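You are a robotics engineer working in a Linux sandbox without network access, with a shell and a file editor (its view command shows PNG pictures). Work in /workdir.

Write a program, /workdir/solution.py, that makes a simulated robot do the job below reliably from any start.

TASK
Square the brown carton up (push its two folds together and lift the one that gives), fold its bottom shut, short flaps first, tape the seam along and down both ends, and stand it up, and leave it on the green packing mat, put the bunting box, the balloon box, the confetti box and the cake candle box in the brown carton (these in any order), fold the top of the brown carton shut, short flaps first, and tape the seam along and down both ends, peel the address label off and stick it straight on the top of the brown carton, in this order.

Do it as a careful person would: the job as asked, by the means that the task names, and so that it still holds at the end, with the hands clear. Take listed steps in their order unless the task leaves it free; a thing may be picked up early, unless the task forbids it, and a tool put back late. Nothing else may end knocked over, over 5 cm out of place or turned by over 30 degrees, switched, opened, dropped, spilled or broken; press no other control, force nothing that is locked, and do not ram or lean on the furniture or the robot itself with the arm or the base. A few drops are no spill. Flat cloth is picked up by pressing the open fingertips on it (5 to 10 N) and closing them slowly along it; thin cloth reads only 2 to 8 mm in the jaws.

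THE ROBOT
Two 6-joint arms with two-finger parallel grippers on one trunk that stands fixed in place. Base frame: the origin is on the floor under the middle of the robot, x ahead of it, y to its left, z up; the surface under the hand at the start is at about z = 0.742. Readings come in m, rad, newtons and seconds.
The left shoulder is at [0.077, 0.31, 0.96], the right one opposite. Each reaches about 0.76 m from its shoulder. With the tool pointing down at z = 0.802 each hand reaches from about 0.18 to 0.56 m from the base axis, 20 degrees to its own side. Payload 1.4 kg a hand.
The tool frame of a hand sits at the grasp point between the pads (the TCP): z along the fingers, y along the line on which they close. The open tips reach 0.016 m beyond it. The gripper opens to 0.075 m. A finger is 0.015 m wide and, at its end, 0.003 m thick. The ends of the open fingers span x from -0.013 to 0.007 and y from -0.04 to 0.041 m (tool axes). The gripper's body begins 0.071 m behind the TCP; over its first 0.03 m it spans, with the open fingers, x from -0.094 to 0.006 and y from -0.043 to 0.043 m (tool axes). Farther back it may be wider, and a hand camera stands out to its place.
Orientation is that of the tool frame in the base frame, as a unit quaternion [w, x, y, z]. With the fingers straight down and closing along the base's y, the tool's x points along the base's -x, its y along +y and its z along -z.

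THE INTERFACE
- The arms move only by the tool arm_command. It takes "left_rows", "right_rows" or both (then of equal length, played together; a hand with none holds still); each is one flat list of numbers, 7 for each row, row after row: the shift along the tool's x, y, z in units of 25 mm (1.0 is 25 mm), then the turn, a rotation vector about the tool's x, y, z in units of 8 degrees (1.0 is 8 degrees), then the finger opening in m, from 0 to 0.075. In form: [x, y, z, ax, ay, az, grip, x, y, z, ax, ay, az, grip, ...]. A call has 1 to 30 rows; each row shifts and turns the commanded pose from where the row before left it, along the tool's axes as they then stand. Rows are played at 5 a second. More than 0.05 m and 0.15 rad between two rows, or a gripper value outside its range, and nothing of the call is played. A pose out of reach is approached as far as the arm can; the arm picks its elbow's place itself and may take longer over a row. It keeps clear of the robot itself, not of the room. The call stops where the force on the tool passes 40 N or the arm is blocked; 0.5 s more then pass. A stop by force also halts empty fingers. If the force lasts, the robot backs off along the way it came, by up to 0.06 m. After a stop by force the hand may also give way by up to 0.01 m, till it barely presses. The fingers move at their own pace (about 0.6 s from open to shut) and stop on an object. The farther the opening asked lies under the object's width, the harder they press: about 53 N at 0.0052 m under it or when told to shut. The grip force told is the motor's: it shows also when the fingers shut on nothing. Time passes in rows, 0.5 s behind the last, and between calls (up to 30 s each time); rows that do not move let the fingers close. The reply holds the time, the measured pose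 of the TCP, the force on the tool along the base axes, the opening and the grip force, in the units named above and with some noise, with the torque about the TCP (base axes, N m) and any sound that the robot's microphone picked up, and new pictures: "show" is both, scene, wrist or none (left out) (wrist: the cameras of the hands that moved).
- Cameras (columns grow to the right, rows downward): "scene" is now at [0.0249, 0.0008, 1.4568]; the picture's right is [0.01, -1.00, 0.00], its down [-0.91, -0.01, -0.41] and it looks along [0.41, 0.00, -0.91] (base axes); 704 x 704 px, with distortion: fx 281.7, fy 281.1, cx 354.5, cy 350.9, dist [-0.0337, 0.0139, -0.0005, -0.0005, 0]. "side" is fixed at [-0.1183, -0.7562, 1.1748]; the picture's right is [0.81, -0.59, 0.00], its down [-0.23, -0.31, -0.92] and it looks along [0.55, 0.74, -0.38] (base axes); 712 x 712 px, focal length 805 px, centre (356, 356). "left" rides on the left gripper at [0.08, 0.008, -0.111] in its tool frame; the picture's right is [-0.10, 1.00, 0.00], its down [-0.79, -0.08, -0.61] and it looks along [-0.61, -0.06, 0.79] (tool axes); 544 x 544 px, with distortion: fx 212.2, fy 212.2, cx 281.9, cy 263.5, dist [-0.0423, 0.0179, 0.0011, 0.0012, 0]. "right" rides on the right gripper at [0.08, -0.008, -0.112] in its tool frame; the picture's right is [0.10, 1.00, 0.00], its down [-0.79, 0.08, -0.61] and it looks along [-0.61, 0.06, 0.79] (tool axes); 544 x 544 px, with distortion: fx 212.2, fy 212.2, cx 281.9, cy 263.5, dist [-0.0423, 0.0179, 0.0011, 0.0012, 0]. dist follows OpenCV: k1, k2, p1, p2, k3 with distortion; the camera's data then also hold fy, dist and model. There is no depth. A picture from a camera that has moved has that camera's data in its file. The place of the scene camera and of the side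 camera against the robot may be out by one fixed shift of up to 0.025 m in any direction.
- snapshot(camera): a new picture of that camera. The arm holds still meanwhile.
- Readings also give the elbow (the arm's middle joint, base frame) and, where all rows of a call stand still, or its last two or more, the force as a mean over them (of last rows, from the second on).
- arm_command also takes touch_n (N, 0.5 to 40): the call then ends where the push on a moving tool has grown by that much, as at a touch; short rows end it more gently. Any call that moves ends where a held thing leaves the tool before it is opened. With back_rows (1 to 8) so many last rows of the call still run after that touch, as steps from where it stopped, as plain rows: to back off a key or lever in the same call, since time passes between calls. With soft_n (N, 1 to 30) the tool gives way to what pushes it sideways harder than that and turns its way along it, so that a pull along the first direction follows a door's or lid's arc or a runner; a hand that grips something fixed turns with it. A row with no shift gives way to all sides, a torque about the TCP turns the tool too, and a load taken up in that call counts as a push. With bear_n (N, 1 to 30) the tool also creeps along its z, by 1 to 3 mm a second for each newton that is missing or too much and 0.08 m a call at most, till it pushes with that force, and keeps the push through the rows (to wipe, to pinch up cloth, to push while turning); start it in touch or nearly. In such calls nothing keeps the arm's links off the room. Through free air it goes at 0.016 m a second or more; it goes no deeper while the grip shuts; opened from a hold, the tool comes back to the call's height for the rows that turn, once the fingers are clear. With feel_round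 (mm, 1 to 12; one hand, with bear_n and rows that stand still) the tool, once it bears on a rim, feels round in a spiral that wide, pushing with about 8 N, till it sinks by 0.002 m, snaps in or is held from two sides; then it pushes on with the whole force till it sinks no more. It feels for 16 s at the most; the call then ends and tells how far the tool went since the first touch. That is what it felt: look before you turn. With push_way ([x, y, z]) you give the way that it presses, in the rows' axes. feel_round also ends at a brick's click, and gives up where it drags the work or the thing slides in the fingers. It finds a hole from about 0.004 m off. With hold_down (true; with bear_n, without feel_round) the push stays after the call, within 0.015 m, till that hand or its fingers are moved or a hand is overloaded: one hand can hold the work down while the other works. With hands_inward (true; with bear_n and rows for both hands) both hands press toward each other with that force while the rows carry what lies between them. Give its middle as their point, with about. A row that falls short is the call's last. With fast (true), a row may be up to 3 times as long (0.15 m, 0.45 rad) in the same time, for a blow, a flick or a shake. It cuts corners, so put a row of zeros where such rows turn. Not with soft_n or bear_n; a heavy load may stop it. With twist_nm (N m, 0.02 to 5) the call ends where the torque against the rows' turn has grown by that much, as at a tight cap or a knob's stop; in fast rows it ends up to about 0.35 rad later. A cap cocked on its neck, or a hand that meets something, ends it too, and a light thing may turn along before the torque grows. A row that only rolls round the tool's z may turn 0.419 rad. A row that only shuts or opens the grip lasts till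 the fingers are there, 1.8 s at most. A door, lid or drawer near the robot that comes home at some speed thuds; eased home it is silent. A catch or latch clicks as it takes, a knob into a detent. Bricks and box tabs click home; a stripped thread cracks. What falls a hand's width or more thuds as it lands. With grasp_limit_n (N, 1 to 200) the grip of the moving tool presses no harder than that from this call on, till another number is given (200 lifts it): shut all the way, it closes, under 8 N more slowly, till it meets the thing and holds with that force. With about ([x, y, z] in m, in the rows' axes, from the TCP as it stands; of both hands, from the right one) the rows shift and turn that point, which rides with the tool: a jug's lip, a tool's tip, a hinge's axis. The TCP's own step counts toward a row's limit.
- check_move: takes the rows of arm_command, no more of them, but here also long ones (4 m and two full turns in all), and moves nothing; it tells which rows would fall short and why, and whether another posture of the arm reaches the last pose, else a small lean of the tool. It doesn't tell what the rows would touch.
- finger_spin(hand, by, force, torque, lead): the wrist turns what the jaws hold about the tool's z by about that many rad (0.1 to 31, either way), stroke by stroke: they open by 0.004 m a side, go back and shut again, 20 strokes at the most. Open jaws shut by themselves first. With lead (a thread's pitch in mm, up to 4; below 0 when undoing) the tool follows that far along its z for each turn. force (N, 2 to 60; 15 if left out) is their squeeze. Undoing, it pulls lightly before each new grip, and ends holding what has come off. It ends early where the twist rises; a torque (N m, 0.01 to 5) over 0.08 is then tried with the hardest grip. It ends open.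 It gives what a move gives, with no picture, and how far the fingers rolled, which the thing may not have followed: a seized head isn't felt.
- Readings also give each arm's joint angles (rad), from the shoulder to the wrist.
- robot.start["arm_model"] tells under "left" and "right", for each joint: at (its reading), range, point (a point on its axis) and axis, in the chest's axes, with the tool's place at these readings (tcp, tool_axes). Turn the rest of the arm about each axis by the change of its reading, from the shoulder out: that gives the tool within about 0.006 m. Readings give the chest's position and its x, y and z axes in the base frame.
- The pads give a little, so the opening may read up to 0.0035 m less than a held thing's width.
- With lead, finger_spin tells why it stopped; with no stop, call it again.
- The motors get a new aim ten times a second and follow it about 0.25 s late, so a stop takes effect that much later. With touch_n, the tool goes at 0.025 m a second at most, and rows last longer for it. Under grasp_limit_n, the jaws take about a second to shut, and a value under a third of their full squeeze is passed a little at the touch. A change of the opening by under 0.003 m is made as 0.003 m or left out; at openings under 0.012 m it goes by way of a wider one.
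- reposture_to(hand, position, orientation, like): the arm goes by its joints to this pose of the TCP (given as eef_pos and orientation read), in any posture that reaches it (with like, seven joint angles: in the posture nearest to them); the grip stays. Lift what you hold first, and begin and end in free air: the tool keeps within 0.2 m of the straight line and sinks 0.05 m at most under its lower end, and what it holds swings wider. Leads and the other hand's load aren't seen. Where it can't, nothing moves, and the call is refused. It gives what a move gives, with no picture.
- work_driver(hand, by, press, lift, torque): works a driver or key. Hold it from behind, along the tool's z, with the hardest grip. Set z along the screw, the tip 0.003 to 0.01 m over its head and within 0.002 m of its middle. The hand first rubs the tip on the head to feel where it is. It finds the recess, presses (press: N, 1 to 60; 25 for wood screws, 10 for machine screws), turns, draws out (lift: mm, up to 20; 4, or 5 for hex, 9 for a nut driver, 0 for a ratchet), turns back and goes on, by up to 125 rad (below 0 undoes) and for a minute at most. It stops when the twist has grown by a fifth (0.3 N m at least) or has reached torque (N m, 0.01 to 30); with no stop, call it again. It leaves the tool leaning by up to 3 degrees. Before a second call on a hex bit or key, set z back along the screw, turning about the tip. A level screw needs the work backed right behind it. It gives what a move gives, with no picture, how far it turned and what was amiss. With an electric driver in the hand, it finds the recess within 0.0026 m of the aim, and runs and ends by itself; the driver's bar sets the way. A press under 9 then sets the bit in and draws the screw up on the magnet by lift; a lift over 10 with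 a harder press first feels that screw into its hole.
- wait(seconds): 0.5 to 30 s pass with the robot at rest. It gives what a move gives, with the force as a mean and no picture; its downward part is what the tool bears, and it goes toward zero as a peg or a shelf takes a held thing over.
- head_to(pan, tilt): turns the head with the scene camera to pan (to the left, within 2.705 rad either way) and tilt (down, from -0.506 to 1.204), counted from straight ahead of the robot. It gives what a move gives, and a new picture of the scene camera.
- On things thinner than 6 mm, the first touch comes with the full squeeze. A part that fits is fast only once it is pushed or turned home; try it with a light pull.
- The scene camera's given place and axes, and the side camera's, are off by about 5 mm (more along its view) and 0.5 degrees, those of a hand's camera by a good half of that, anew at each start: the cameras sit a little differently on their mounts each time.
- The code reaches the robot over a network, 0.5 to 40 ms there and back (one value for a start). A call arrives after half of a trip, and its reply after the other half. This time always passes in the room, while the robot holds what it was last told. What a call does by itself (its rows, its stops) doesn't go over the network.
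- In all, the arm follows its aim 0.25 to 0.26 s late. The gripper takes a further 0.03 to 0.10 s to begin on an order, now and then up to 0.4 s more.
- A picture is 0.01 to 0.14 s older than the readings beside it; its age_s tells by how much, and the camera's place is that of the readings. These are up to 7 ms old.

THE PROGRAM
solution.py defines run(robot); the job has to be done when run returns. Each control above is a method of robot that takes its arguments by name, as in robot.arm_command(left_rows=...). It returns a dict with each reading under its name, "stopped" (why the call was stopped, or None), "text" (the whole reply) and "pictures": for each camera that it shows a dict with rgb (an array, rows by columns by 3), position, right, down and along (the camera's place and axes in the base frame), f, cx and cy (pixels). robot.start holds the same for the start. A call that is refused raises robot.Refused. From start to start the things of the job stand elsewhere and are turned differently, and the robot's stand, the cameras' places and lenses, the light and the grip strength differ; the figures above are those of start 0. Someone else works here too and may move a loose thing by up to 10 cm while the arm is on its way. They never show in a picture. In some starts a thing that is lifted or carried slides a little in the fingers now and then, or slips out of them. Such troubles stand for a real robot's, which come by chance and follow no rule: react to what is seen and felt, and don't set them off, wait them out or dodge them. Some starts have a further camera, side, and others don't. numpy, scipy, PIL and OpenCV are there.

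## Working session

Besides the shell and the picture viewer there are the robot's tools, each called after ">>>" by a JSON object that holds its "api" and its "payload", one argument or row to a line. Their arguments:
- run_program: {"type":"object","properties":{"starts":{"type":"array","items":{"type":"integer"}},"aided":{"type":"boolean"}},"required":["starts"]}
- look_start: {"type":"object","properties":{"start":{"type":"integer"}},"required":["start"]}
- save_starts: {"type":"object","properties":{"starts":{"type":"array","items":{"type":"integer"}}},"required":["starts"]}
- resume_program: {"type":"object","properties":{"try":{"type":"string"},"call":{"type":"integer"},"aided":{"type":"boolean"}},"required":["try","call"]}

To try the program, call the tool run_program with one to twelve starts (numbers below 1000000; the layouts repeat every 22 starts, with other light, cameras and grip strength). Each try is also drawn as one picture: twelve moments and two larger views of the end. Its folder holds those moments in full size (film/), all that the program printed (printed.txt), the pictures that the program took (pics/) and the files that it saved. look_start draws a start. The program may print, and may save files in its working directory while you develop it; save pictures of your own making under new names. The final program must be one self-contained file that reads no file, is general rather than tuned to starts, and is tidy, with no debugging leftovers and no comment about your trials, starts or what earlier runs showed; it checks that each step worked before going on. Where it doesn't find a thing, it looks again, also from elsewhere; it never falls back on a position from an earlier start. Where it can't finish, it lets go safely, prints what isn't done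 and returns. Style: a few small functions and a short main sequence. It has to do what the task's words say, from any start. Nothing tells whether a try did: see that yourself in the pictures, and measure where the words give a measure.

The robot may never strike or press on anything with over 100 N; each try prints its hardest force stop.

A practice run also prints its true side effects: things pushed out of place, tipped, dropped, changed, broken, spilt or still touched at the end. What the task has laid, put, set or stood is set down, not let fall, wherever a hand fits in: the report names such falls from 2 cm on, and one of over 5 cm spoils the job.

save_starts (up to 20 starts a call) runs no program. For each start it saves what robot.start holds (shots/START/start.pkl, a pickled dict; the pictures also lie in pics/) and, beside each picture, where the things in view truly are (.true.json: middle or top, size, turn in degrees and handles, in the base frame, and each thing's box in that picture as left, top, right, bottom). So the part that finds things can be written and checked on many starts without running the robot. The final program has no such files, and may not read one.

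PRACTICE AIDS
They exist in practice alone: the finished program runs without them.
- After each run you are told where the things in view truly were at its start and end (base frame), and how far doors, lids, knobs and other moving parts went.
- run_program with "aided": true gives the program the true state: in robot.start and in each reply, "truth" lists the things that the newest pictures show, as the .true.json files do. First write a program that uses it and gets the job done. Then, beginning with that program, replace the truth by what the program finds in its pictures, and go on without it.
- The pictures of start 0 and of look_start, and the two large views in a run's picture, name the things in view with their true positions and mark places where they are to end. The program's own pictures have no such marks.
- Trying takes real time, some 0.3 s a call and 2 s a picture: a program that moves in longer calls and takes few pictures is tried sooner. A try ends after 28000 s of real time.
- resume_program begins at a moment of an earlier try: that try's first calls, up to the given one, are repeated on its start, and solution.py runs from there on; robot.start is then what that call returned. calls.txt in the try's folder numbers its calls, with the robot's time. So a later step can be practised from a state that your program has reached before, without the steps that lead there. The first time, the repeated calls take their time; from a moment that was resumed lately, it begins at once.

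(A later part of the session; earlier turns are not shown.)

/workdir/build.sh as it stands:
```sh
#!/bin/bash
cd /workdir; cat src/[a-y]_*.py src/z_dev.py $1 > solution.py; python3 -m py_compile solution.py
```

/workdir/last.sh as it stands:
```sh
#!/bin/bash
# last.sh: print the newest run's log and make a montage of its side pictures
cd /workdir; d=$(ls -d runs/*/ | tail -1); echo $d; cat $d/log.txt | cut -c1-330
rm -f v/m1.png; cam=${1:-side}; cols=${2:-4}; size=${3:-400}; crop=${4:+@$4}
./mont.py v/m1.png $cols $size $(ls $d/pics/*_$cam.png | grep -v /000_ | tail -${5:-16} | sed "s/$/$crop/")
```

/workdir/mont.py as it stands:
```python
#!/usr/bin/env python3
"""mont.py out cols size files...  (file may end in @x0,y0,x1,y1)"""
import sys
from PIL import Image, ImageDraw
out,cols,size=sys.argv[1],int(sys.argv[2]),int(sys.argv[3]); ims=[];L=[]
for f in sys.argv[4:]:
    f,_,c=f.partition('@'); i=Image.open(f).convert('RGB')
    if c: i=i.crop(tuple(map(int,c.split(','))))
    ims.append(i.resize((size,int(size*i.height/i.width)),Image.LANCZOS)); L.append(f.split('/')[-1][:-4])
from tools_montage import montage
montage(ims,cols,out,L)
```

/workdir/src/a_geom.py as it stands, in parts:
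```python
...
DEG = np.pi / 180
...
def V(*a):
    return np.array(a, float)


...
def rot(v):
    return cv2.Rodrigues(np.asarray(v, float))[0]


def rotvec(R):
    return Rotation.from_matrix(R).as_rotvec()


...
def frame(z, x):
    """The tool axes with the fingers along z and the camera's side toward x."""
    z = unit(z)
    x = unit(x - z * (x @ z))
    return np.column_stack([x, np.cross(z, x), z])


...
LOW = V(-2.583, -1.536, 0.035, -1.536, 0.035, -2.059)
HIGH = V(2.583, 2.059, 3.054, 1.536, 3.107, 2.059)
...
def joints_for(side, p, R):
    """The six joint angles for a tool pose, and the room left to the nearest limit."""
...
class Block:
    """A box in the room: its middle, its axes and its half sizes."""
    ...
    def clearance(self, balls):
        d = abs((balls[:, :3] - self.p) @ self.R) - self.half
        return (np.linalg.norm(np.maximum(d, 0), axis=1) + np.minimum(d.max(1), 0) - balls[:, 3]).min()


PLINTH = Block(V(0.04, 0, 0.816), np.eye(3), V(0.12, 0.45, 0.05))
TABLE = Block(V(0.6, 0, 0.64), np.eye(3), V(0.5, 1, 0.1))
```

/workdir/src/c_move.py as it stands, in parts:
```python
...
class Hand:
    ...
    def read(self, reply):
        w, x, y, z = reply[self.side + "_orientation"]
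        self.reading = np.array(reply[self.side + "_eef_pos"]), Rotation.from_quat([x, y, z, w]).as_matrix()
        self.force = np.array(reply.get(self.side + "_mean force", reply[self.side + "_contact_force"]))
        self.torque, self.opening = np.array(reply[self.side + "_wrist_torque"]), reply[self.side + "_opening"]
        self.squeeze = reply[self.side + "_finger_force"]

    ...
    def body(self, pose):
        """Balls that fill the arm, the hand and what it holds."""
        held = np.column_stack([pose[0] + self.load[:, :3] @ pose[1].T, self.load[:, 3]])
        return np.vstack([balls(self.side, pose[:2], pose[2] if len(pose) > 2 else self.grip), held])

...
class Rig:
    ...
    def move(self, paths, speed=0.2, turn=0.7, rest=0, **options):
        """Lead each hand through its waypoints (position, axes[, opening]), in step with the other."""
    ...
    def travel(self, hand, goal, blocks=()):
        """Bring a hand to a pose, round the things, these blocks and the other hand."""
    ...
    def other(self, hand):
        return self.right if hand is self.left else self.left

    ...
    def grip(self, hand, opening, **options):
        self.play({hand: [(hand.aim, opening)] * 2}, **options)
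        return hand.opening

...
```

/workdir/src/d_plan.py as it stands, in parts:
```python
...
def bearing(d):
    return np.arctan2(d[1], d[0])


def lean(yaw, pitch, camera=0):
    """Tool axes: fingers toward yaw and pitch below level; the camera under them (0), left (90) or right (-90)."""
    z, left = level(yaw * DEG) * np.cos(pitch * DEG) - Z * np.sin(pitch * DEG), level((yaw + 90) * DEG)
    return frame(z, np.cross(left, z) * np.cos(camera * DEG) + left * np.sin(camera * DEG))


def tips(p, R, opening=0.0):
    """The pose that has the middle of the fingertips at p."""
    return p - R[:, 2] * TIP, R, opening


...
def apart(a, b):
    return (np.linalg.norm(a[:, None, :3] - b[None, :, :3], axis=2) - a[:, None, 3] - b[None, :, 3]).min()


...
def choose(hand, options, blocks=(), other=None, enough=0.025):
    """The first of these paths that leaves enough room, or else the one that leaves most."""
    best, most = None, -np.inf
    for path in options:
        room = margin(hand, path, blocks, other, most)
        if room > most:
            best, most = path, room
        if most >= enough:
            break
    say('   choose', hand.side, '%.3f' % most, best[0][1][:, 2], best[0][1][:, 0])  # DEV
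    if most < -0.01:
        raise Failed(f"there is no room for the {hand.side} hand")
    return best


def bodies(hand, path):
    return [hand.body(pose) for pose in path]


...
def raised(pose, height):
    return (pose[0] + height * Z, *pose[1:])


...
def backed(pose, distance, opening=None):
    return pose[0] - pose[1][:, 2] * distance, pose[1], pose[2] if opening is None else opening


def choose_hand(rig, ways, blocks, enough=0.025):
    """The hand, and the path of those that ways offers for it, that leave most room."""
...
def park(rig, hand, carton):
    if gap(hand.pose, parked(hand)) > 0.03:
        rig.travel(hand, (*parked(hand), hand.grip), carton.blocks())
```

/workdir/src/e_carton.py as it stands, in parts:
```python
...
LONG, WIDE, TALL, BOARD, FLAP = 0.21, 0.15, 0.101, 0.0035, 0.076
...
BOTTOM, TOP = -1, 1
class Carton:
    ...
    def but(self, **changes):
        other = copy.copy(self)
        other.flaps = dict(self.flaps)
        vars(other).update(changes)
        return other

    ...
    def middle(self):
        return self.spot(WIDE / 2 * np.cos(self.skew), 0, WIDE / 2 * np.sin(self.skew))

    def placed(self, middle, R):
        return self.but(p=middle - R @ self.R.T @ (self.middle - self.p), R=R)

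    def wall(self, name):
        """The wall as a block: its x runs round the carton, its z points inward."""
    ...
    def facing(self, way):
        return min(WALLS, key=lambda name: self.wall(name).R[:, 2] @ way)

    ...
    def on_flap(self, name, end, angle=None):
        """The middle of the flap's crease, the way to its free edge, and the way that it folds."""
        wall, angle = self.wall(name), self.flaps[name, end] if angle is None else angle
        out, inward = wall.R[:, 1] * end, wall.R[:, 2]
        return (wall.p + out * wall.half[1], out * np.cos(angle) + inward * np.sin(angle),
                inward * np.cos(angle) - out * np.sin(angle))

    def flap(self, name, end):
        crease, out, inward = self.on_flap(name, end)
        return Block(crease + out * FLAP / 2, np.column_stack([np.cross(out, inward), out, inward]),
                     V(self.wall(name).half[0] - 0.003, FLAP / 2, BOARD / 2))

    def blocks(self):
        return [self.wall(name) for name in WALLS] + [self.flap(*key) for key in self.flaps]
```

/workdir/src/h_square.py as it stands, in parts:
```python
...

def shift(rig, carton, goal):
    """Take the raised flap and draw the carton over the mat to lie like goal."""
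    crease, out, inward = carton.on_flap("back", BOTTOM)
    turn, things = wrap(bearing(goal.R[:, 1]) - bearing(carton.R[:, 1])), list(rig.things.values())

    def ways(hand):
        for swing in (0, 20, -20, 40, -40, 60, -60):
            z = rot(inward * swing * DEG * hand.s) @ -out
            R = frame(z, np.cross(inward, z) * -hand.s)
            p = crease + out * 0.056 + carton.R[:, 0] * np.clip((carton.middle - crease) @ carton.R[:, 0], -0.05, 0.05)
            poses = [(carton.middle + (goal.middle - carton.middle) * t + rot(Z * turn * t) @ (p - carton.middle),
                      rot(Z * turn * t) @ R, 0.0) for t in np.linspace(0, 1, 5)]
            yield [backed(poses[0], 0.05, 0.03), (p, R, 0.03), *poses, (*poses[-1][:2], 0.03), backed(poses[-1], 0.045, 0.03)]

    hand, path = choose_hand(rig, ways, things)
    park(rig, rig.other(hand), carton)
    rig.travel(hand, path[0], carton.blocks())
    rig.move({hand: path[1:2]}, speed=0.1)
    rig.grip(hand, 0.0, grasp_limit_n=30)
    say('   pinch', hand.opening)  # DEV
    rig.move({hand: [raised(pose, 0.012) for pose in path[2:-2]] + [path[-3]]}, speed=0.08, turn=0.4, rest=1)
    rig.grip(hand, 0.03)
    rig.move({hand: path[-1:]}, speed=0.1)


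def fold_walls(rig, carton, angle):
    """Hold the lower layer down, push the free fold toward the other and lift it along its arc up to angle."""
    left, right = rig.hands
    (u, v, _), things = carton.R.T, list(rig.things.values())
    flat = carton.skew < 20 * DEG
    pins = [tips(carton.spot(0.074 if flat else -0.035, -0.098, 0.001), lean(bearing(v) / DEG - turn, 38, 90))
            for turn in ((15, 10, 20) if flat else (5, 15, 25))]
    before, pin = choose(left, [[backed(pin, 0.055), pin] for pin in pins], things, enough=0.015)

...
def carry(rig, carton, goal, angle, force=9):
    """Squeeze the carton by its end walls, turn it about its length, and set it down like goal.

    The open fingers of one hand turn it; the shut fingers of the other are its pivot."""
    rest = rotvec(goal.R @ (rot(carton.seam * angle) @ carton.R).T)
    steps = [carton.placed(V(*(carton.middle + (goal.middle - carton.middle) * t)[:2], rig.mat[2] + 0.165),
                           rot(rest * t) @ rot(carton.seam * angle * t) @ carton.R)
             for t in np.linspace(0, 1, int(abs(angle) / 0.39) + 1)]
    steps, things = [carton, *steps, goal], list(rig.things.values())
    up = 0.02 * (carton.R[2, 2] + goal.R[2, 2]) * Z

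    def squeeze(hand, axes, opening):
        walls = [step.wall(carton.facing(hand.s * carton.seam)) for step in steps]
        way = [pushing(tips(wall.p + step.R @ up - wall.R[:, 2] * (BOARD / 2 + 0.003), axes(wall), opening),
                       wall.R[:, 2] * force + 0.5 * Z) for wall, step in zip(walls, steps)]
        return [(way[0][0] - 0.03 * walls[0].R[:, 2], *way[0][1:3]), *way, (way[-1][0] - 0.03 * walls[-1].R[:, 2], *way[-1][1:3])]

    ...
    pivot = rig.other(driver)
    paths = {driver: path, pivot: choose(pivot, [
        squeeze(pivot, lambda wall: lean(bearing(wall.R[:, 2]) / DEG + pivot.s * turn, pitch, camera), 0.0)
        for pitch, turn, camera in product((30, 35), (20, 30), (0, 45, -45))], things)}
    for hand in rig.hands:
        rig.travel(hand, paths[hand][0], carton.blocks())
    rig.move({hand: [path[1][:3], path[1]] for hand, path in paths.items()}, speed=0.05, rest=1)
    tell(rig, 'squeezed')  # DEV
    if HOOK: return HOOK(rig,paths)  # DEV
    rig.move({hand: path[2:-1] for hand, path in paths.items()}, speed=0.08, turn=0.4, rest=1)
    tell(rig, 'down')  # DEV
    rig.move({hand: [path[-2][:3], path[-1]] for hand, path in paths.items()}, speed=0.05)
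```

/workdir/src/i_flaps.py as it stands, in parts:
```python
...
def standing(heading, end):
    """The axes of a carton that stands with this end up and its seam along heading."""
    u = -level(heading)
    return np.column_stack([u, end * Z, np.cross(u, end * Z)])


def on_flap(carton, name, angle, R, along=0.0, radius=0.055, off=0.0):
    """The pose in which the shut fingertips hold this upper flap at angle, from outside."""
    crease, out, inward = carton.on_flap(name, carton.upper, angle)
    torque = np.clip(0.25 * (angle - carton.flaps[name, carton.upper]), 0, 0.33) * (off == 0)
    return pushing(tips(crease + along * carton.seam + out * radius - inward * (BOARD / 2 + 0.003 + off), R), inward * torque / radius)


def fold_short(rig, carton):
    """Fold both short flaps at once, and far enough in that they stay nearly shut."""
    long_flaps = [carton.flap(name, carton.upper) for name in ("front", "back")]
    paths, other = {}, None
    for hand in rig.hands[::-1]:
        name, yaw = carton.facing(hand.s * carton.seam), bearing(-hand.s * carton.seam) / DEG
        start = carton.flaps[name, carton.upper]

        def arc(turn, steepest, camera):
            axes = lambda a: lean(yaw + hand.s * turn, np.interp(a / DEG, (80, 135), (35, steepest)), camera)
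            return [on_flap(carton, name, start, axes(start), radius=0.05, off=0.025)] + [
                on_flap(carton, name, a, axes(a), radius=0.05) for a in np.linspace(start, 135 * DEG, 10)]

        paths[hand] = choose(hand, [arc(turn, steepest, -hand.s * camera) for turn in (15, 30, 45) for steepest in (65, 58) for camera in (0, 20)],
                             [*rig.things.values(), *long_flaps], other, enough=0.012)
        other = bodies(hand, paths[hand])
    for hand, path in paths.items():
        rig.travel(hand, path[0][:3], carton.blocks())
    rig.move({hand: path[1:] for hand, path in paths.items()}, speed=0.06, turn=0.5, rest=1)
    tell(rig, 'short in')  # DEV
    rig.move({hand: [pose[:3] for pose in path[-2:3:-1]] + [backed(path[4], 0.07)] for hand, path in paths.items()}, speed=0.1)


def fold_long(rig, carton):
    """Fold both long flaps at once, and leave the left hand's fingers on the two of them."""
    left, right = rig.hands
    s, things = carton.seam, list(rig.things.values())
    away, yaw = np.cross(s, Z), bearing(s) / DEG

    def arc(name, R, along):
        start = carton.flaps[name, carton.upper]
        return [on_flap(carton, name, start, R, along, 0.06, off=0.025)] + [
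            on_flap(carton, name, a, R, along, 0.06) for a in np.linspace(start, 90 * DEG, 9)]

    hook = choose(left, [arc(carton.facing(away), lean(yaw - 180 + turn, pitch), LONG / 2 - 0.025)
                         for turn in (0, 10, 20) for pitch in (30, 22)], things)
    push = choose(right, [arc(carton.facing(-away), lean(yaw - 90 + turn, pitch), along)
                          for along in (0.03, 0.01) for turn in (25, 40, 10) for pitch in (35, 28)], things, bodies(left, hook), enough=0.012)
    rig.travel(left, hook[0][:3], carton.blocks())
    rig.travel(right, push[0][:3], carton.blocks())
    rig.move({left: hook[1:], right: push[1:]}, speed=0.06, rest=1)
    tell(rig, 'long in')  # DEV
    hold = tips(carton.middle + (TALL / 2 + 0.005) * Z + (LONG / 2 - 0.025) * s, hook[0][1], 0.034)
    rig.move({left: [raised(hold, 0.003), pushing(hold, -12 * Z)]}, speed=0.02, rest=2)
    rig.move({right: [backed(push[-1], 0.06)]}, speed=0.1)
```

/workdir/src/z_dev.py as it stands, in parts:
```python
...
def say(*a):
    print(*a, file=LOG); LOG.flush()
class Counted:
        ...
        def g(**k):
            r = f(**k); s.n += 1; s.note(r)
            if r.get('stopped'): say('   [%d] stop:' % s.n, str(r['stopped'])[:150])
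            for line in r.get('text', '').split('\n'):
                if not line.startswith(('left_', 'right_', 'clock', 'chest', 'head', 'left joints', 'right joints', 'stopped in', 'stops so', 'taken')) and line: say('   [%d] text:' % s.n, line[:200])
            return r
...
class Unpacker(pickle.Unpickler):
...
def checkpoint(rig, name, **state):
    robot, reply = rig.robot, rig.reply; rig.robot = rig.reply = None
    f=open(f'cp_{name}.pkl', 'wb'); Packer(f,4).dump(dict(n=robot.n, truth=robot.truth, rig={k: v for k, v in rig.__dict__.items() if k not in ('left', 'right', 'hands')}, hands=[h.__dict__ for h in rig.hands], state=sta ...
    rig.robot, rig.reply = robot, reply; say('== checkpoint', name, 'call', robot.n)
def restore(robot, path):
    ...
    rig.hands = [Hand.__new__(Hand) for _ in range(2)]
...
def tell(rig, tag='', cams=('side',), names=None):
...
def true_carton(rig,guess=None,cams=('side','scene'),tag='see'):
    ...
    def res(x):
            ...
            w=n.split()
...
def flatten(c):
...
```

```bash
cd /workdir && ./last.sh side 4 390 100,150,520,570 | head -34
```

```text
runs/040_start7/
   choose left 0.042 [ 0.454 -0.792 -0.409] [ 0.735  0.592 -0.331]
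   choose right -1.363 [ 0.601  0.799 -0.019] [-0.755  0.574  0.316]
   choose right 0.055 [ 0.275  0.821 -0.5  ] [-0.783 -0.111 -0.612]
[78] squeezed L [0.466 0.134 0.85 ] [-0.  7.  0.] R [ 0.478 -0.106  0.851] [-1. -8.  0.] C [0.48, 0.032, 0.746] y-88.0 t1 bB=-31 lwall=78 rwall=78
[80] k1 dz 0.000 L [0.466 0.134 0.85 ] [-1.  8.  1.] R [ 0.478 -0.106  0.851] [ 0. -8. -0.] C [0.48, 0.032, 0.746] y-88.0 t1 bB=-31 lwall=78 rwall=78
       [-0.86  7.51  1.16] [ 0.47 -8.07 -0.04] [('right wall', [0.484, -0.088, 0.823]), ('left wall', [0.476, 0.125, 0.82]), ('back wall', [0.481, 0.004, 0.897])]
[82] k1 dz 0.005 L [0.467 0.134 0.855] [-0.  6.  0.] R [ 0.48  -0.106  0.857] [ 1. -7. -1.] C [0.48, 0.033, 0.749] y-87.0 t3 bB=-31 lwall=76 rwall=76
       [-0.14  6.08  0.47] [ 1.15 -6.96 -0.84] [('right wall', [0.486, -0.088, 0.829]), ('left wall', [0.476, 0.125, 0.82]), ('back wall', [0.482, 0.004, 0.9])]
[84] k1 dz 0.010 L [0.466 0.133 0.86 ] [-0.  6.  0.] R [ 0.48  -0.105  0.863] [ 1. -7. -1.] C [0.481, 0.034, 0.752] y-87.0 t5 bB=-31 lwall=74 rwall=74
       [-0.28  6.3   0.43] [ 0.62 -6.79 -0.69] [('right wall', [0.487, -0.087, 0.835]), ('left wall', [0.476, 0.125, 0.82]), ('back wall', [0.482, 0.004, 0.903])]
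[86] k1 dz 0.020 L [0.46  0.126 0.87 ] [0. 3. 0.] R [ 0.476 -0.099  0.876] [ 2. -3. -1.] C [0.487, 0.037, 0.771] y-83.0 t15 bB=-31 lwall=62 rwall=62
       [0.02 2.63 0.07] [ 1.82 -2.63 -0.85] [('right wall', [0.501, -0.082, 0.872]), ('left wall', [0.476, 0.123, 0.819]), ('back wall', [0.49, 0.004, 0.92])]
[88] k1 dz 0.030 L [0.459 0.124 0.88 ] [-0.  2. -0.] R [ 0.473 -0.098  0.887] [ 0. -2. -1.] C [0.485, 0.037, 0.775] y-84.0 t17 bB=-31 lwall=60 rwall=60
       [-0.4   1.71 -0.39] [ 0.02 -1.5  -1.03] [('right wall', [0.499, -0.08, 0.881]), ('left wall', [0.476, 0.123, 0.819]), ('back wall', [0.489, 0.006, 0.925])]
[90] k1 dz 0.000 L [0.459 0.125 0.852] [-0.  2.  1.] R [ 0.473 -0.099  0.861] [ 0. -2.  0.] C [0.487, 0.036, 0.773] y-83.0 t16 bB=-31 lwall=58 rwall=58
       [-0.35  1.83  1.15] [ 0.32 -2.12  0.49] [('right wall', [0.503, -0.086, 0.876]), ('left wall', [0.477, 0.118, 0.818]), ('back wall', [0.492, -0.004, 0.921])]
[92] k2 dz 0.000 L [0.448 0.107 0.858] [-0.  2.  1.] R [ 0.466 -0.085  0.873] [ 0. -2. -1.] C [0.486, 0.042, 0.792] y-82.0 t27 bB=-31 lwall=39 rwall=39
       [-0.15  1.9   1.43] [ 0.5  -1.64 -0.54] [('left wall', [0.477, 0.107, 0.815]), ('right wall', [0.502, -0.081, 0.91]), ('back wall', [0.493, -0.016, 0.932])]
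[94] k2 dz 0.005 L [0.448 0.107 0.862] [ 1.  1. -0.] R [ 0.467 -0.083  0.878] [ 0. -1. -1.] C [0.487, 0.043, 0.794] y-82.0 t29 bB=-31 lwall=38 rwall=38
       [ 0.63  1.29 -0.13] [ 0.3  -0.67 -1.27] [('right wall', [0.504, -0.078, 0.914]), ('left wall', [0.477, 0.108, 0.815]), ('back wall', [0.494, -0.013, 0.935])]
[96] k2 dz 0.010 L [0.447 0.106 0.867] [-0.  1. -0.] R [ 0.466 -0.083  0.883] [ 1. -1. -1.] C [0.486, 0.043, 0.795] y-82.0 t29 bB=-31 lwall=38 rwall=38
       [-0.08  1.   -0.15] [ 0.54 -0.64 -1.05] [('right wall', [0.503, -0.077, 0.916]), ('left wall', [0.477, 0.109, 0.815]), ('back wall', [0.494, -0.011, 0.937])]
[98] k2 dz 0.020 L [0.446 0.105 0.877] [-0.  1. -1.] R [ 0.465 -0.083  0.893] [ 1. -0. -1.] C [0.487, 0.044, 0.796] y-82.0 t30 bB=-31 lwall=40 rwall=40
       [-0.06  0.94 -0.65] [ 0.58 -0.5  -1.42] [('right wall', [0.503, -0.073, 0.92]), ('left wall', [0.477, 0.111, 0.816]), ('back wall', [0.494, -0.006, 0.94])]
[100] k2 dz 0.030 L [0.446 0.105 0.886] [ 0.  0. -0.] R [ 0.465 -0.083  0.904] [ 0. -1. -1.] C [0.487, 0.045, 0.797] y-82.0 t31 bB=-31 lwall=40 rwall=40
       [ 0.03  0.37 -0.35] [ 0.16 -0.53 -1.23] [('right wall', [0.503, -0.069, 0.923]), ('left wall', [0.477, 0.113, 0.817]), ('back wall', [0.493, -0.001, 0.943])]
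[102] k2 dz 0.000 L [0.447 0.106 0.857] [-0.  1.  1.] R [ 0.464 -0.083  0.875] [ 0. -1. -0.] C [0.489, 0.043, 0.794] y-80.0 t29 bB=-31 lwall=38 rwall=38
       [-0.46  0.97  1.04] [ 0.46 -1.18 -0.12] [('left wall', [0.478, 0.107, 0.815]), ('right wall', [0.51, -0.078, 0.915]), ('back wall', [0.499, -0.014, 0.935])]
```

```bash
cd /workdir && python3 - <<'EOF'
s=open('src/h_square.py').read()
i=s.index("def shift("); j=s.index("def fold_walls(")
s=s[:i]+'''def lead(rig, steps, grips):
    """Pinch the raised flap and lead the carton through these steps; grips offers where (along it) and from where."""
    crease, out, inward = steps[0].on_flap("back", BOTTOM)

    def ways(hand):
        for along, radius, swing in grips(hand):
            z = -out * np.cos(swing * DEG) - hand.s * steps[0].seam * np.sin(swing * DEG)
            p = crease + out * radius + steps[0].seam * along
            for side in (1, -1):
                R = frame(z, np.cross(inward, z) * -hand.s * side)
                poses = [(step.p + step.R @ steps[0].R.T @ (p - steps[0].p), step.R @ steps[0].R.T @ R, 0.0) for step in steps]
                yield [backed(poses[0], 0.05, 0.03), (p, R, 0.03), *poses, (*poses[-1][:2], 0.03), backed(poses[-1], 0.045, 0.03)]

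    hand, path = choose_hand(rig, ways, list(rig.things.values()))
    park(rig, rig.other(hand), steps[0])
    rig.travel(hand, path[0], steps[0].blocks())
    rig.move({hand: path[1:2]}, speed=0.1)
    rig.grip(hand, 0.0, grasp_limit_n=35)
    say('   pinch', hand.opening)  # DEV
    if HOOK: HOOK(rig,{hand:path})  # DEV
    rig.move({hand: path[3:-2]}, speed=0.08, turn=0.4, rest=1)
    rig.grip(hand, 0.03)
    rig.move({hand: path[-1:]}, speed=0.1)


def turning(carton, goal, angle, height):
    """The steps by which the carton is lifted, turned by angle about its length and set down like goal."""
    rest = rotvec(goal.R @ (rot(carton.seam * angle) @ carton.R).T)
    return [carton, *[carton.placed(V(*(carton.middle + (goal.middle - carton.middle) * t)[:2], height),
                                    rot(rest * t) @ rot(carton.seam * angle * t) @ carton.R)
                      for t in np.linspace(0, 1, int(abs(angle) / 0.39) + 4)], goal]


def shift(rig, carton, goal):
    """Draw the lying carton over the mat to lie like goal."""
    along = np.clip((carton.middle - carton.wall("back").p) @ carton.seam, -0.05, 0.05)
    lead(rig, turning(carton, goal, 0, carton.middle[2] + 0.012),
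         lambda hand: [(along, 0.056, swing) for swing in (0, 20, -20, 40, -40, 60, -60)])


def upend(rig, carton, goal):
    """Stand the open carton on its top flaps."""
    lead(rig, turning(carton, goal, 90 * DEG, rig.mat[2] + 0.17),
         lambda hand: [(hand.s * (LONG / 2 - 0.02), 0.045, swing) for swing in (80, 65, 95, 50)])


'''+s[j:]
i=s.index("    rest = rotvec(goal.R @ (rot(carton.seam * angle) @ carton.R).T)\n    steps = ["); j=s.index("    def squeeze(hand")
s=s[:i]+"    steps, things = turning(carton, goal, angle, rig.mat[2] + 0.165), list(rig.things.values())\n\n"+s[j:]
s=s.replace(" + step.R @ up - "," - ").replace("for wall, step in zip(walls, steps)]","for wall in walls]")
s=s.replace("    if HOOK: return HOOK(rig,paths)  # DEV\n","")
open('src/h_square.py','w').write(s)
EOF
cat > e19.py <<'EOF'
def experiment(robot):
    global HOOK
    rig,st=restore(robot,'/workdir/runs/036_start7/cp_square.pkl'); L,R=rig.hands; c=st['c']; m=rig.mat
    rig.things['board']=Block(V(0.70,0,0.85),rot(Y*25*DEG),V(0.02,0.22,0.15))
    goal=c.placed(V(0.47,-0.05,0.8685),standing(105*DEG,BOTTOM))
    def HOOK(rig,paths):
        for h,p in paths.items():
            for n in range(3,len(p)-3,2): rig.move({h:p[n:n+2]},speed=0.08,turn=0.4); tell(rig,'step')
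            del p[3:-3]
    upend(rig,c,goal); c=flatten(true_carton(rig,goal))
    checkpoint(rig,'bottomup',c=c)
    fold_short(rig,c); g=c.but(skew=90*DEG); g.flaps['left',-1]=g.flaps['right',-1]=80*DEG; c=flatten(true_carton(rig,g))
    checkpoint(rig,'short',c=c)
    fold_long(rig,c); g=c.but(); g.flaps['front',-1]=g.flaps['back',-1]=90*DEG; c=flatten(true_carton(rig,g))
    checkpoint(rig,'long',c=c)
EOF
./build.sh e19.py; ./dry.py 7
```

```text
   choose left 0.032 [ 0.174 -0.981 -0.09 ] [ 0.837  0.195 -0.512]
   choose right -2.030 [ 0.123  0.988 -0.09 ] [-0.846  0.152  0.512]
   pinch 0.0
== checkpoint bottomup call 89
   choose right 0.017 [ 0.     0.819 -0.574] [-0.    -0.574 -0.819]
   choose left 0.009 [ 0.41  -0.709 -0.574] [-0.566  0.296 -0.77 ]
== checkpoint short call 94
   choose left 0.058 [ 0.224 -0.837 -0.5  ] [-0.129  0.483 -0.866]
   choose right 0.051 [ 0.628  0.527 -0.574] [-0.439 -0.369 -0.819]
== checkpoint long call 100
```

>>> {"api": "resume_program", "payload": {
  "try": "036_start7",
  "call": 74,
  "aided": true
}}

```text
start 7: the program ran to its end; ended at 189 s after 32 calls; force stops 0; side effects: post carton left bottom is still touched; post carton back bottom is still touched; picture: runs/041_start7/film.png
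truly, at the start (base frame, m): brown carton middle [0.454, 0.11, 0.744], turned -88.0 degrees; green packing mat top [0.435, 0.05, 0.742], turned -90.0 degrees; bunting box middle [0.458, 0.515, 0.755], turned 44.0 degrees; brown carton inside top [0.41, 0.109, 0.82], turned -88.0 degrees; balloon box middle [0.323, -0.36, 0.758], turned -169.0 degrees; confetti box middle [0.325, -0.263, 0.757], turned -109.0 degrees; cake candle box middle [0.379, 0.318, 0.751], turned 25.0 degrees; address label middle [0.562, 0.345, 0.816], turned -98.0 degrees; brown carton back bottom flap middle [0.37, -0.042, 0.753], turned to 0.0 degrees (shut 90.0, open 0.0); brown carton left bottom flap middle [0.369, 0.138, 0.75], turned to 0.0 degrees (shut 90.0, open 0.0); brown carton right bottom flap middle [0.374, -0.072, 0.746], turned to -0.0 degrees (shut 90.0, open 0.0); brown carton front bottom flap middle [0.366, 0.107, 0.744], turned to 0.0 degrees (shut 90.0, open 0.0); brown carton left wall middle [0.454, 0.14, 0.75], turned to 2.0 degrees (shut 90.0, open 0.0); brown carton back wall middle [0.459, -0.04, 0.753], turned to 178.0 degrees (shut 90.0, open 0.0); brown carton left top flap middle [0.539, 0.142, 0.75], turned to 0.0 degrees (shut 90.0, open 0.0); label feeder middle [0.588, 0.341, 0.777], turned -98.0 degrees
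truly, at the end (base frame, m): brown carton middle [0.366, -0.035, 0.87], turned 26.0 degrees; green packing mat top [0.435, 0.05, 0.742], turned -90.0 degrees; bunting box middle [0.458, 0.515, 0.755], turned 44.0 degrees; brown carton inside top [0.334, 0.034, 0.917], turned 26.0 degrees; balloon box middle [0.323, -0.36, 0.758], turned -169.0 degrees; confetti box middle [0.325, -0.263, 0.757], turned -109.0 degrees; cake candle box middle [0.379, 0.318, 0.751], turned 25.0 degrees; address label middle [0.562, 0.345, 0.816], turned -98.0 degrees; brown carton front bottom flap middle [0.369, -0.037, 0.959], turned to -1.4 degrees (shut 90.0, open 0.0); brown carton left wall middle [0.314, -0.017, 0.872], turned to 27.7 degrees (shut 90.0, open 0.0); brown carton left bottom flap middle [0.317, -0.019, 0.956], turned to 2.0 degrees (shut 90.0, open 0.0); brown carton left top flap middle [0.311, -0.016, 0.787], turned to 0.0 degrees (shut 90.0, open 0.0); brown carton back wall middle [0.454, 0.089, 0.87], turned to 152.3 degrees (shut 90.0, open 0.0); brown carton front top flap middle [0.364, -0.034, 0.781], turned to -0.5 degrees (shut 90.0, open 0.0); brown carton back bottom flap middle [0.447, 0.106, 0.953], turned to -32.4 degrees (shut 90.0, open 0.0); brown carton right bottom flap middle [0.503, 0.073, 0.953], turned to 9.6 degrees (shut 90.0, open 0.0)
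truly, parts that move: brown carton back bottom flap turns from 90 (shut) to 0 (open) degrees: 0 at the start, -34.9 to 0 on the way, -32.4 at the end; brown carton left bottom flap turns from 90 (shut) to 0 (open) degrees: 0 at the start, 0 to 10.3 on the way, 2 at the end; brown carton right bottom flap turns from 90 (shut) to 0 (open) degrees: -0 at the start, -0 to 33.8 on the way, 9.6 at the end; brown carton front bottom flap turns from 90 (shut) to 0 (open) degrees: 0 at the start, -6.8 to 0 on the way, -1.4 at the end; brown carton left wall turns from 90 (shut) to 0 (open) degrees: 2 at the start, 2 to 79.1 on the way, 27.7 at the end; brown carton back wall turns from 90 (shut) to 0 (open) degrees: 178 at the start, 100.9 to 178 on the way, 152.3 at the end; brown carton left top flap turns from 90 (shut) to 0 (open) degrees: 0 at the start, 0 to 0 on the way, 0 at the end; brown carton right wall turns from 90 (shut) to 0 (open) degrees: 79.1 at the start, 2 to 79.1 on the way, 2 at the end
```

```bash
cd /workdir && ./last.sh side 4 390 100,110,540,550 | head -34
```

```text
runs/041_start7/
   choose left 0.032 [ 0.174 -0.981 -0.09 ] [ 0.837  0.195 -0.512]
   choose right -2.030 [ 0.123  0.988 -0.09 ] [-0.846  0.152  0.512]
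   pinch 0.0028
[80] step L [0.407 0.072 1.024] [-1. -0. -0.] R [ 0.201 -0.499  0.991] [-0.  0.  0.] C [0.436, 0.018, 0.831] y-87.0 t21 bB=-25 lwall=79
[82] step L [0.457 0.057 1.043] [-0. -0.  0.] R [ 0.201 -0.499  0.991] [-0. -1. -0.] C [0.41, -0.007, 0.857] y-83.0 t44 bB=-26 lwall=79
[84] step L [0.508 0.048 1.033] [-2.  0. -2.] R [ 0.201 -0.499  0.991] [-0.  1.  0.] C [0.404, -0.031, 0.877] y-79.0 t64 bB=-31 lwall=79
[86] step L [0.547 0.045 1.   ] [-2. -0. -1.] R [ 0.201 -0.499  0.991] [ 1. -0. -1.] C [0.399, -0.056, 0.898] y-75.0 t85 bB=-35 lwall=79
[91] see L [0.54  0.087 0.963] [3. 0. 0.] R [ 0.201 -0.499  0.991] [ 1. -0.  1.] C [0.404, -0.055, 0.868] y-72.0 t90 bB=-30 lwall=76
== checkpoint bottomup call 91
   choose right 0.016 [ 0.172  0.801 -0.574] [-0.12  -0.561 -0.819]
   choose left 0.006 [ 0.445 -0.688 -0.574] [-0.58   0.267 -0.77 ]
[95] short in L [0.44  0.013 0.918] [-7.  5. 32.] R [ 0.502 -0.131  0.896] [-2. -1.  6.] C [0.377, -0.063, 0.868] y-28.0 t90 bB=-35 fB=-7 lB=10 lwall=38 rB=34 rwall=38
[98] see L [0.414 0.08  1.006] [ 2. -0.  0.] R [ 0.495 -0.189  1.001] [-1. -0. -1.] C [0.376, -0.062, 0.868] y-25.0 t90 bB=-33 fB=-1 lB=1 lwall=57 rB=14 rwall=57
== checkpoint short call 98
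   choose left 0.092 [ 0.787 -0.361 -0.5  ] [-0.454  0.208 -0.866]
   choose right 0.002 [-0.234  0.851 -0.469] [ 0.124 -0.453 -0.883]
[102] long in L [0.382 0.017 0.915] [0. 2. 2.] R [ 0.394 -0.026  0.922] [-1. -5.  4.] C [0.35, -0.019, 0.869] y12.0 t92 bB=-27 fB=-2 lB=3 lwall=2 rB=8 rwall=2
[106] see L [0.329 0.043 0.893] [-1.  1.  0.] R [ 0.409 -0.07   0.959] [-0. -0.  1.] C [0.366, -0.035, 0.87] y26.0 t88 bB=-32 fB=-1 lB=2 lwall=28 rB=10
== checkpoint long call 106
```

View /workdir/v/m1.png

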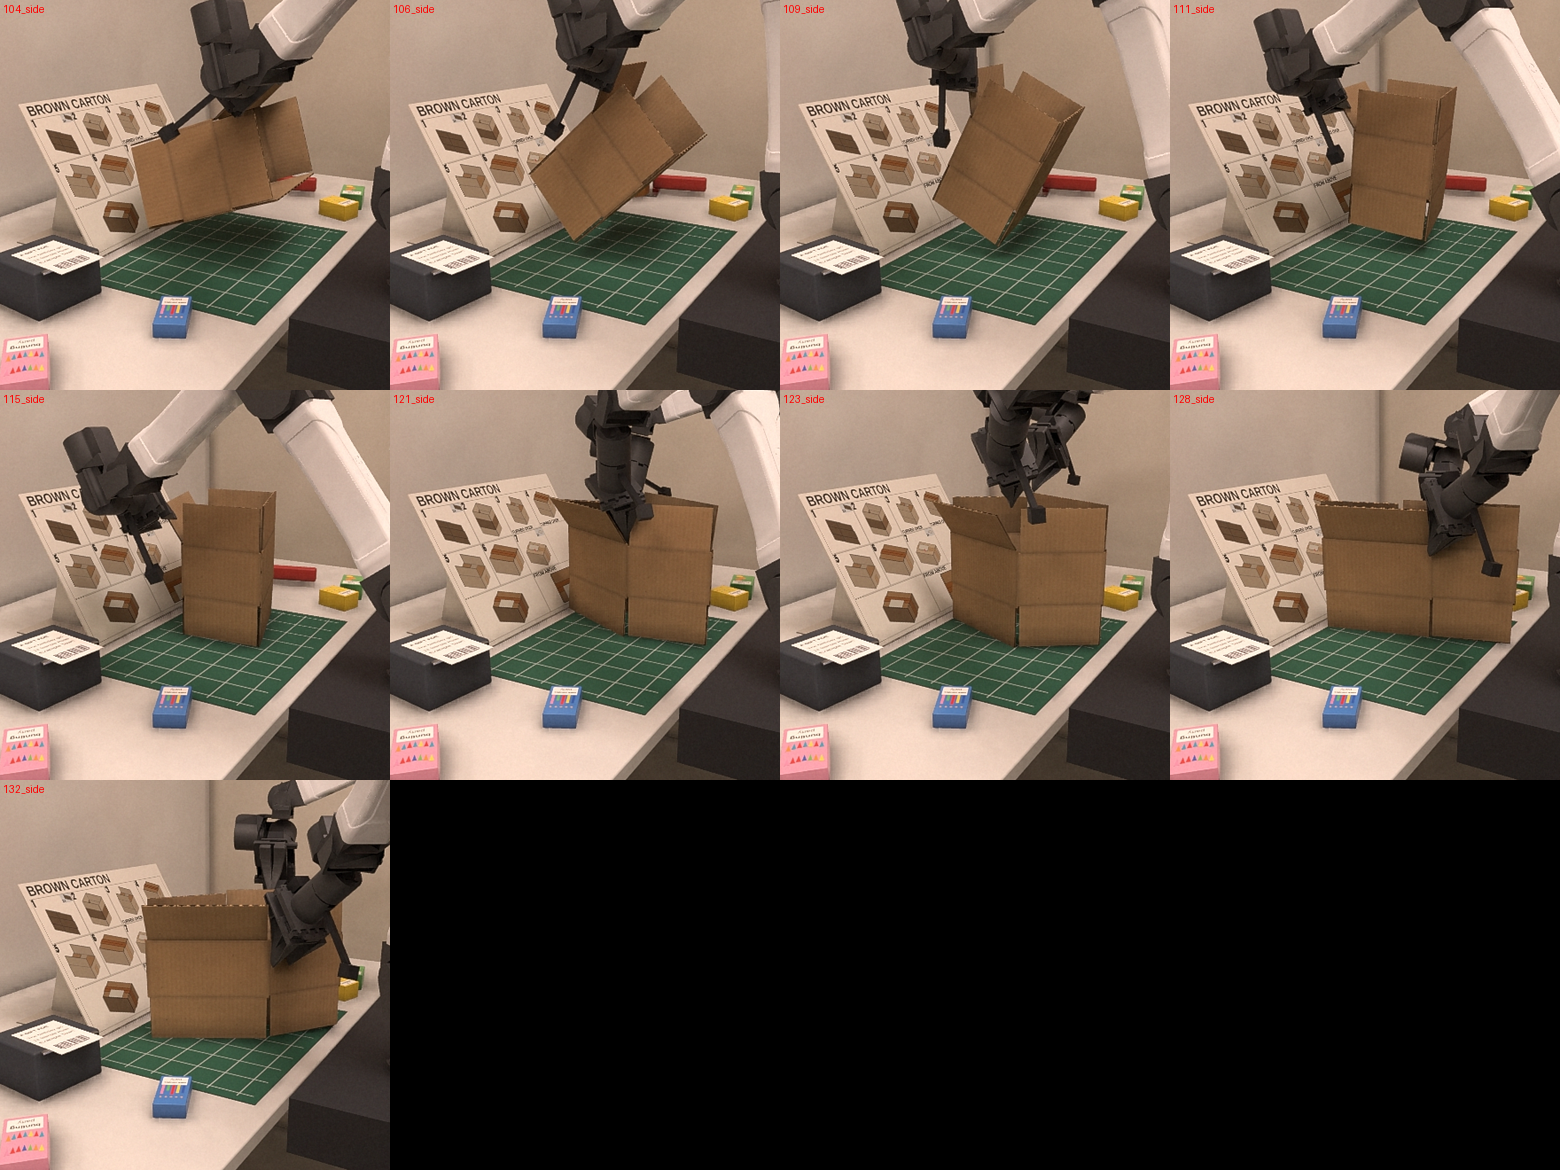

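```bash
cd /workdir && python3 - <<'EOF'
s=open('src/i_flaps.py').read()
i=s.index("def fold_short("); j=s.index("def fold_long(")
s=s[:i]+'''def fold_short(rig, carton, hand):
    """Hold the near flap with the other hand and fold this hand's short flap so far in that it stays nearly shut."""
    holder, s, things = rig.other(hand), carton.seam, list(rig.things.values())
    away, square = np.cross(s, Z), carton.but(skew=90 * DEG)
    name, yaw = carton.facing(hand.s * s), bearing(-hand.s * s) / DEG
    crease, out, inward = carton.on_flap(carton.facing(-away), carton.upper)
    start, long_flaps = carton.flaps[name, carton.upper], [square.flap(wall, carton.upper) for wall in ("front", "back")]

    def hold(swing):
        z = -out * np.cos(swing * DEG) + hand.s * s * np.sin(swing * DEG)
        pose = crease + out * 0.058 + holder.s * 0.05 * s, frame(z, np.cross(inward, z) * -holder.s), 0.03
        return [backed(pose, 0.06), pose]

    def arc(turn, steepest):
        path = []
        for a in [start, *np.linspace(start, 135 * DEG, 10)]:
            now = carton.but(skew=np.interp(a - start, (0, 25 * DEG), (carton.skew, 90 * DEG)))
            aside = np.interp(a / DEG, (35, 80), (0.02 if hand is rig.right else 0.045, 0))
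            R = lean(yaw + hand.s * turn, np.interp(a / DEG, (80, 135), (35, steepest)))
            path.append(on_flap(now, name, a, R, -aside * away, 0.05, off=0 if path else 0.025))
        return path

    grasp = choose(holder, [hold(swing) for swing in (45, 35, 55)], things)
    path = choose(hand, [arc(turn, steepest) for turn in (0, 15, 30, 45) for steepest in (65, 58)],
                  things + long_flaps, bodies(holder, grasp[1:]), enough=0.01)
    rig.travel(hand, path[0][:3], carton.blocks())
    rig.travel(holder, grasp[0], carton.blocks())
    rig.move({holder: grasp[1:]}, speed=0.1)
    rig.grip(holder, 0.0, grasp_limit_n=35)
    say('   pinch', holder.opening)  # DEV
    if HOOK: HOOK(rig,{hand:path})  # DEV
    rig.move({hand: path[1:]}, speed=0.06, turn=0.5, rest=1)
    tell(rig, 'short in')  # DEV
    rig.move({hand: [raised(path[-1], 0.05)[:3], backed(raised(path[-1], 0.06), 0.09)]}, speed=0.1)
    rig.grip(holder, 0.03)
    rig.move({holder: grasp[:1]}, speed=0.1)


'''+s[j:]
s=s.replace("def on_flap(carton, name, angle, R, along=0.0, radius","def on_flap(carton, name, angle, R, aside, radius").replace("crease + along * carton.seam + out","crease + aside + out")
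s=s.replace("R, along, 0.06","R, along * s, 0.06")
open('src/i_flaps.py','w').write(s)
EOF
cat > e21.py <<'EOF'
def experiment(robot):
    global HOOK
    rig,st=restore(robot,'/workdir/runs/041_start7/cp_bottomup.pkl'); L,R=rig.hands; c=st['c']; m=rig.mat
    def HOOK(rig,paths):
        for h,p in paths.items():
            for n in (1,3,5): rig.move({h:p[n:n+2]},speed=0.06,turn=0.5); tell(rig,'step')
            del p[1:7]
    fold_short(rig,c,R); g=c.but(skew=90*DEG); g.flaps['right',-1]=80*DEG; c=flatten(true_carton(rig,g))
    fold_short(rig,c,L); g=c.but(skew=90*DEG); g.flaps['left',-1]=80*DEG; c=flatten(true_carton(rig,g))
    checkpoint(rig,'short',c=c)
    fold_long(rig,c); g=c.but(); g.flaps['front',-1]=g.flaps['back',-1]=90*DEG; c=flatten(true_carton(rig,g))
    checkpoint(rig,'long',c=c)
EOF
./build.sh e21.py; ./dry.py 7
```

```text
EXC
   choose left -1.484 [ 0.176 -0.546 -0.819] [ 0.252 -0.78   0.574]
Traceback (most recent call last):
  File "solution.py", line 959, in run
    try: experiment(robot)
  File "solution.py", line 1036, in experiment
    fold_short(rig,c,R); g=c.but(skew=90*DEG); g.flaps['right',-1]=80*DEG; c=flatten(true_carton(rig,g))
    ~~~~~~~~~~^^^^^^^^^
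  File "solution.py", line 869, in fold_short
    grasp = choose(holder, [hold(swing) for swing in (45, 35, 55)], things)
  File "solution.py", line 579, in choose
    raise Failed(f"there is no room for the {hand.side} hand")
Failed: there is no room for the left hand
```

```bash
cd /workdir && sed -i 's/frame(z, np.cross(inward, z) \* -holder.s), 0.03/frame(z, -out), 0.03/' src/i_flaps.py && ./build.sh e21.py; ./dry.py 7
```

```text
EXC
   choose left 0.127 [ 0.217 -0.673 -0.707] [-0.217  0.673 -0.707]
   choose right -0.002 [ 0.172  0.801 -0.574] [-0.12  -0.561 -0.819]
   pinch 0.0
Traceback (most recent call last):
  File "solution.py", line 959, in run
    try: experiment(robot)
  File "solution.py", line 1036, in experiment
    fold_short(rig,c,R); g=c.but(skew=90*DEG); g.flaps['right',-1]=80*DEG; c=flatten(true_carton(rig,g))
    ~~~~~~~~~~^^^^^^^^^
  File "solution.py", line 880, in fold_short
    rig.move({hand: [raised(path[-1], 0.05)[:3], backed(raised(path[-1], 0.06), 0.09)]}, speed=0.1)
    ~~~~~~~~^^^^^^^^^^^^^^^^^^^^^^^^^^^^^^^^^^^^^^^^^^^^^^^^^^^^^^^^^^^^^^^^^^^^^^^^^^^^^^^^^^^^^^^
  File "solution.py", line 397, in move
    raise Failed(f"a move of the {hand.side} hand is out of reach")
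Failed: a move of the right hand is out of reach
```

```bash
cd /workdir && python3 - <<'EOF'
s=open('src/z_dev.py').read()
s+='''def why(hand,path,blocks,other=None):
    out=[]
    for n,pose in enumerate(path):
        q,r=joints_for(hand.side,*pose[:2]); m=np.minimum(q-LOW,HIGH-q); out.append((0.15*r if r>=0.03 else r-1,n,'reach' if r<m.min()-1e-9 else 'J%d'%(m.argmin()+1)))
        if r<0.03: continue
        b=hand.body(pose)
        for k,blk,bb,e in [('plinth',PLINTH,b,0),('table',TABLE,b[10:],0.004)]+[('blk%d'%i,x,b,0) for i,x in enumerate(blocks)]:
            cl=[blk.clearance(x[None]) for x in bb]; out.append((min(cl)+e,n,'%s/ball%d'%(k,np.argmin(cl)+len(b)-len(bb))))
        if other is not None: out.append((apart(b,other[min(n,len(other)-1)]),n,'other'))
    seen=set(); res=[]
    for v,n,k in sorted(out):
        if k.split('/')[0] not in seen and len(res)<3 and v<0.03: seen.add(k.split('/')[0]); res.append('%s@%d %.3f'%(k,n,v))
    return ', '.join(res)
'''
open('src/z_dev.py','w').write(s)
s=open('src/d_plan.py').read()
s=s.replace("best[0][1][:, 2], best[0][1][:, 0])  # DEV","best[0][1][:, 2], best[0][1][:, 0], why(hand,best,blocks,other) if most<0.015 else '')  # DEV")
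open('src/d_plan.py','w').write(s)
s=open('src/i_flaps.py').read()
s=s.replace("rig.move({hand: [raised(path[-1], 0.05)[:3], backed(raised(path[-1], 0.06), 0.09)]}, speed=0.1)","rig.move({hand: [pose[:3] for pose in path[-2:-7:-1]] + [backed(path[-6], 0.05)]}, speed=0.12)")
open('src/i_flaps.py','w').write(s)
EOF
sed -i 's/del p\[1:7\]/p[1:7]=[p[6]]/' e21.py; ./build.sh e21.py; ./dry.py 7
```

```text
EXC
   choose left 0.127 [ 0.217 -0.673 -0.707] [-0.217  0.673 -0.707] 
   choose right -0.002 [ 0.172  0.801 -0.574] [-0.12  -0.561 -0.819] blk7/ball20@6 -0.002
   pinch 0.0
   choose right -1.152 [-0.176  0.546 -0.819] [ 0.252 -0.78  -0.574] J4@0 -1.152
Traceback (most recent call last):
  File "solution.py", line 959, in run
    try: experiment(robot)
  File "solution.py", line 1050, in experiment
    fold_short(rig,c,L); g=c.but(skew=90*DEG); g.flaps['left',-1]=80*DEG; c=flatten(true_carton(rig,g))
    ~~~~~~~~~~^^^^^^^^^
  File "solution.py", line 869, in fold_short
    grasp = choose(holder, [hold(swing) for swing in (45, 35, 55)], things)
  File "solution.py", line 579, in choose
    raise Failed(f"there is no room for the {hand.side} hand")
Failed: there is no room for the right hand
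```

```bash
cd /workdir && python3 - <<'EOF'
s=open('src/i_flaps.py').read()
i=s.index("def fold_short("); j=s.index("def fold_long(")
s=s[:i]+'''def pinch_near_flap(rig, carton):
    """Take the near long flap in the left hand, so that the walls square up when the right one is pushed."""
    hand, s = rig.left, carton.seam
    crease, out, _ = carton.on_flap(carton.facing(np.cross(Z, s)), carton.upper)
    grasps = [(crease + out * 0.058 + 0.05 * s, frame(-out * np.cos(swing * DEG) - s * np.sin(swing * DEG), -out), 0.03)
              for swing in (45, 35, 55)]
    before, grasp = choose(hand, [[backed(grasp, 0.06), grasp] for grasp in grasps], list(rig.things.values()))
    rig.travel(hand, before, carton.blocks())
    rig.move({hand: [grasp]}, speed=0.1)
    rig.grip(hand, 0.0, grasp_limit_n=35)
    say('   pinch', hand.opening)  # DEV
    return [(*hand.pose, 0.03), (*hand.pose, 0.03), before]


def back_wall(rig, carton, hand):
    """Put the fingertips against this hand's end wall, so that the carton can't be pushed away."""
    wall = carton.wall(carton.facing(hand.s * carton.seam))
    inward = wall.R[:, 2]
    stops = [tips(wall.p + 0.028 * Z - inward * (BOARD / 2 + 0.004), lean(bearing(inward) / DEG + hand.s * turn, pitch))
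             for turn in (15, 30, 0) for pitch in (30, 38)]
    before, stop = choose(hand, [[backed(stop, 0.04), stop] for stop in stops], list(rig.things.values()))
    rig.travel(hand, before, carton.blocks())
    rig.move({hand: [stop]}, speed=0.06)
    return [before]


def fold_short(rig, carton, hand):
    """Fold this hand's short flap so far in that it stays nearly shut, while the other hand steadies the carton."""
    holder, s = rig.other(hand), carton.seam
    away, square = np.cross(s, Z), carton.but(skew=90 * DEG)
    name, yaw = carton.facing(hand.s * s), bearing(-hand.s * s) / DEG
    start, long_flaps = carton.flaps[name, carton.upper], [square.flap(wall, carton.upper) for wall in ("front", "back")]
    squaring = hand is rig.right and carton.upper == BOTTOM

    def arc(turn, steepest, farther):
        path = []
        for a in [start, *np.linspace(start, 135 * DEG, 10)]:
            now = carton.but(skew=np.interp(a - start, (0, 25 * DEG), (carton.skew, 90 * DEG))) if squaring else carton
            aside = np.interp(a / DEG, (30, 70), (-0.01, farther))
            R = lean(yaw + hand.s * turn, np.interp(a / DEG, (80, 135), (35, steepest)))
            path.append(on_flap(now, name, a, R, aside * away, 0.05, off=0 if path else 0.025))
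        return path

    leave = pinch_near_flap(rig, carton) if squaring else back_wall(rig, carton, holder)
    path = choose(hand, [arc(*way) for way in product((0, 15, 30, 45), (65, 58), (0, 0.015, 0.03))],
                  [*rig.things.values(), *long_flaps], [holder.body(holder.pose)], enough=0.01)
    rig.travel(hand, path[0][:3], carton.blocks())
    if HOOK: HOOK(rig,{hand:path})  # DEV
    rig.move({hand: path[1:]}, speed=0.06, turn=0.5, rest=1)
    tell(rig, 'short in')  # DEV
    rig.move({hand: [pose[:3] for pose in path[-2:-7:-1]] + [backed(path[-6], 0.05)]}, speed=0.12)
    if squaring:
        rig.grip(holder, 0.03)
    rig.move({holder: leave[-1:]}, speed=0.1)


'''+s[j:]
s=s.replace("return [(*hand.pose, 0.03), (*hand.pose, 0.03), before]","return before").replace("return [before]","return before").replace("leave[-1:]","[leave]")
open('src/i_flaps.py','w').write(s)
EOF
./build.sh e21.py; ./dry.py 7
```

```text
   choose left 0.127 [ 0.217 -0.673 -0.707] [-0.217  0.673 -0.707] 
   pinch 0.0
   choose right 0.011 [ 0.172  0.801 -0.574] [-0.12  -0.561 -0.819] blk7/ball20@5 0.011
   choose right 0.028 [-0.04   0.787 -0.616] [ 0.031 -0.615 -0.788] 
   choose left 0.031 [ 0.252 -0.78  -0.574] [-0.176  0.546 -0.819] 
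== checkpoint short call 119
   choose left 0.066 [ 0.266 -0.824 -0.5  ] [-0.154  0.476 -0.866] 
   choose right 0.051 [ 0.6    0.558 -0.574] [-0.42  -0.39  -0.819] 
== checkpoint long call 125
```

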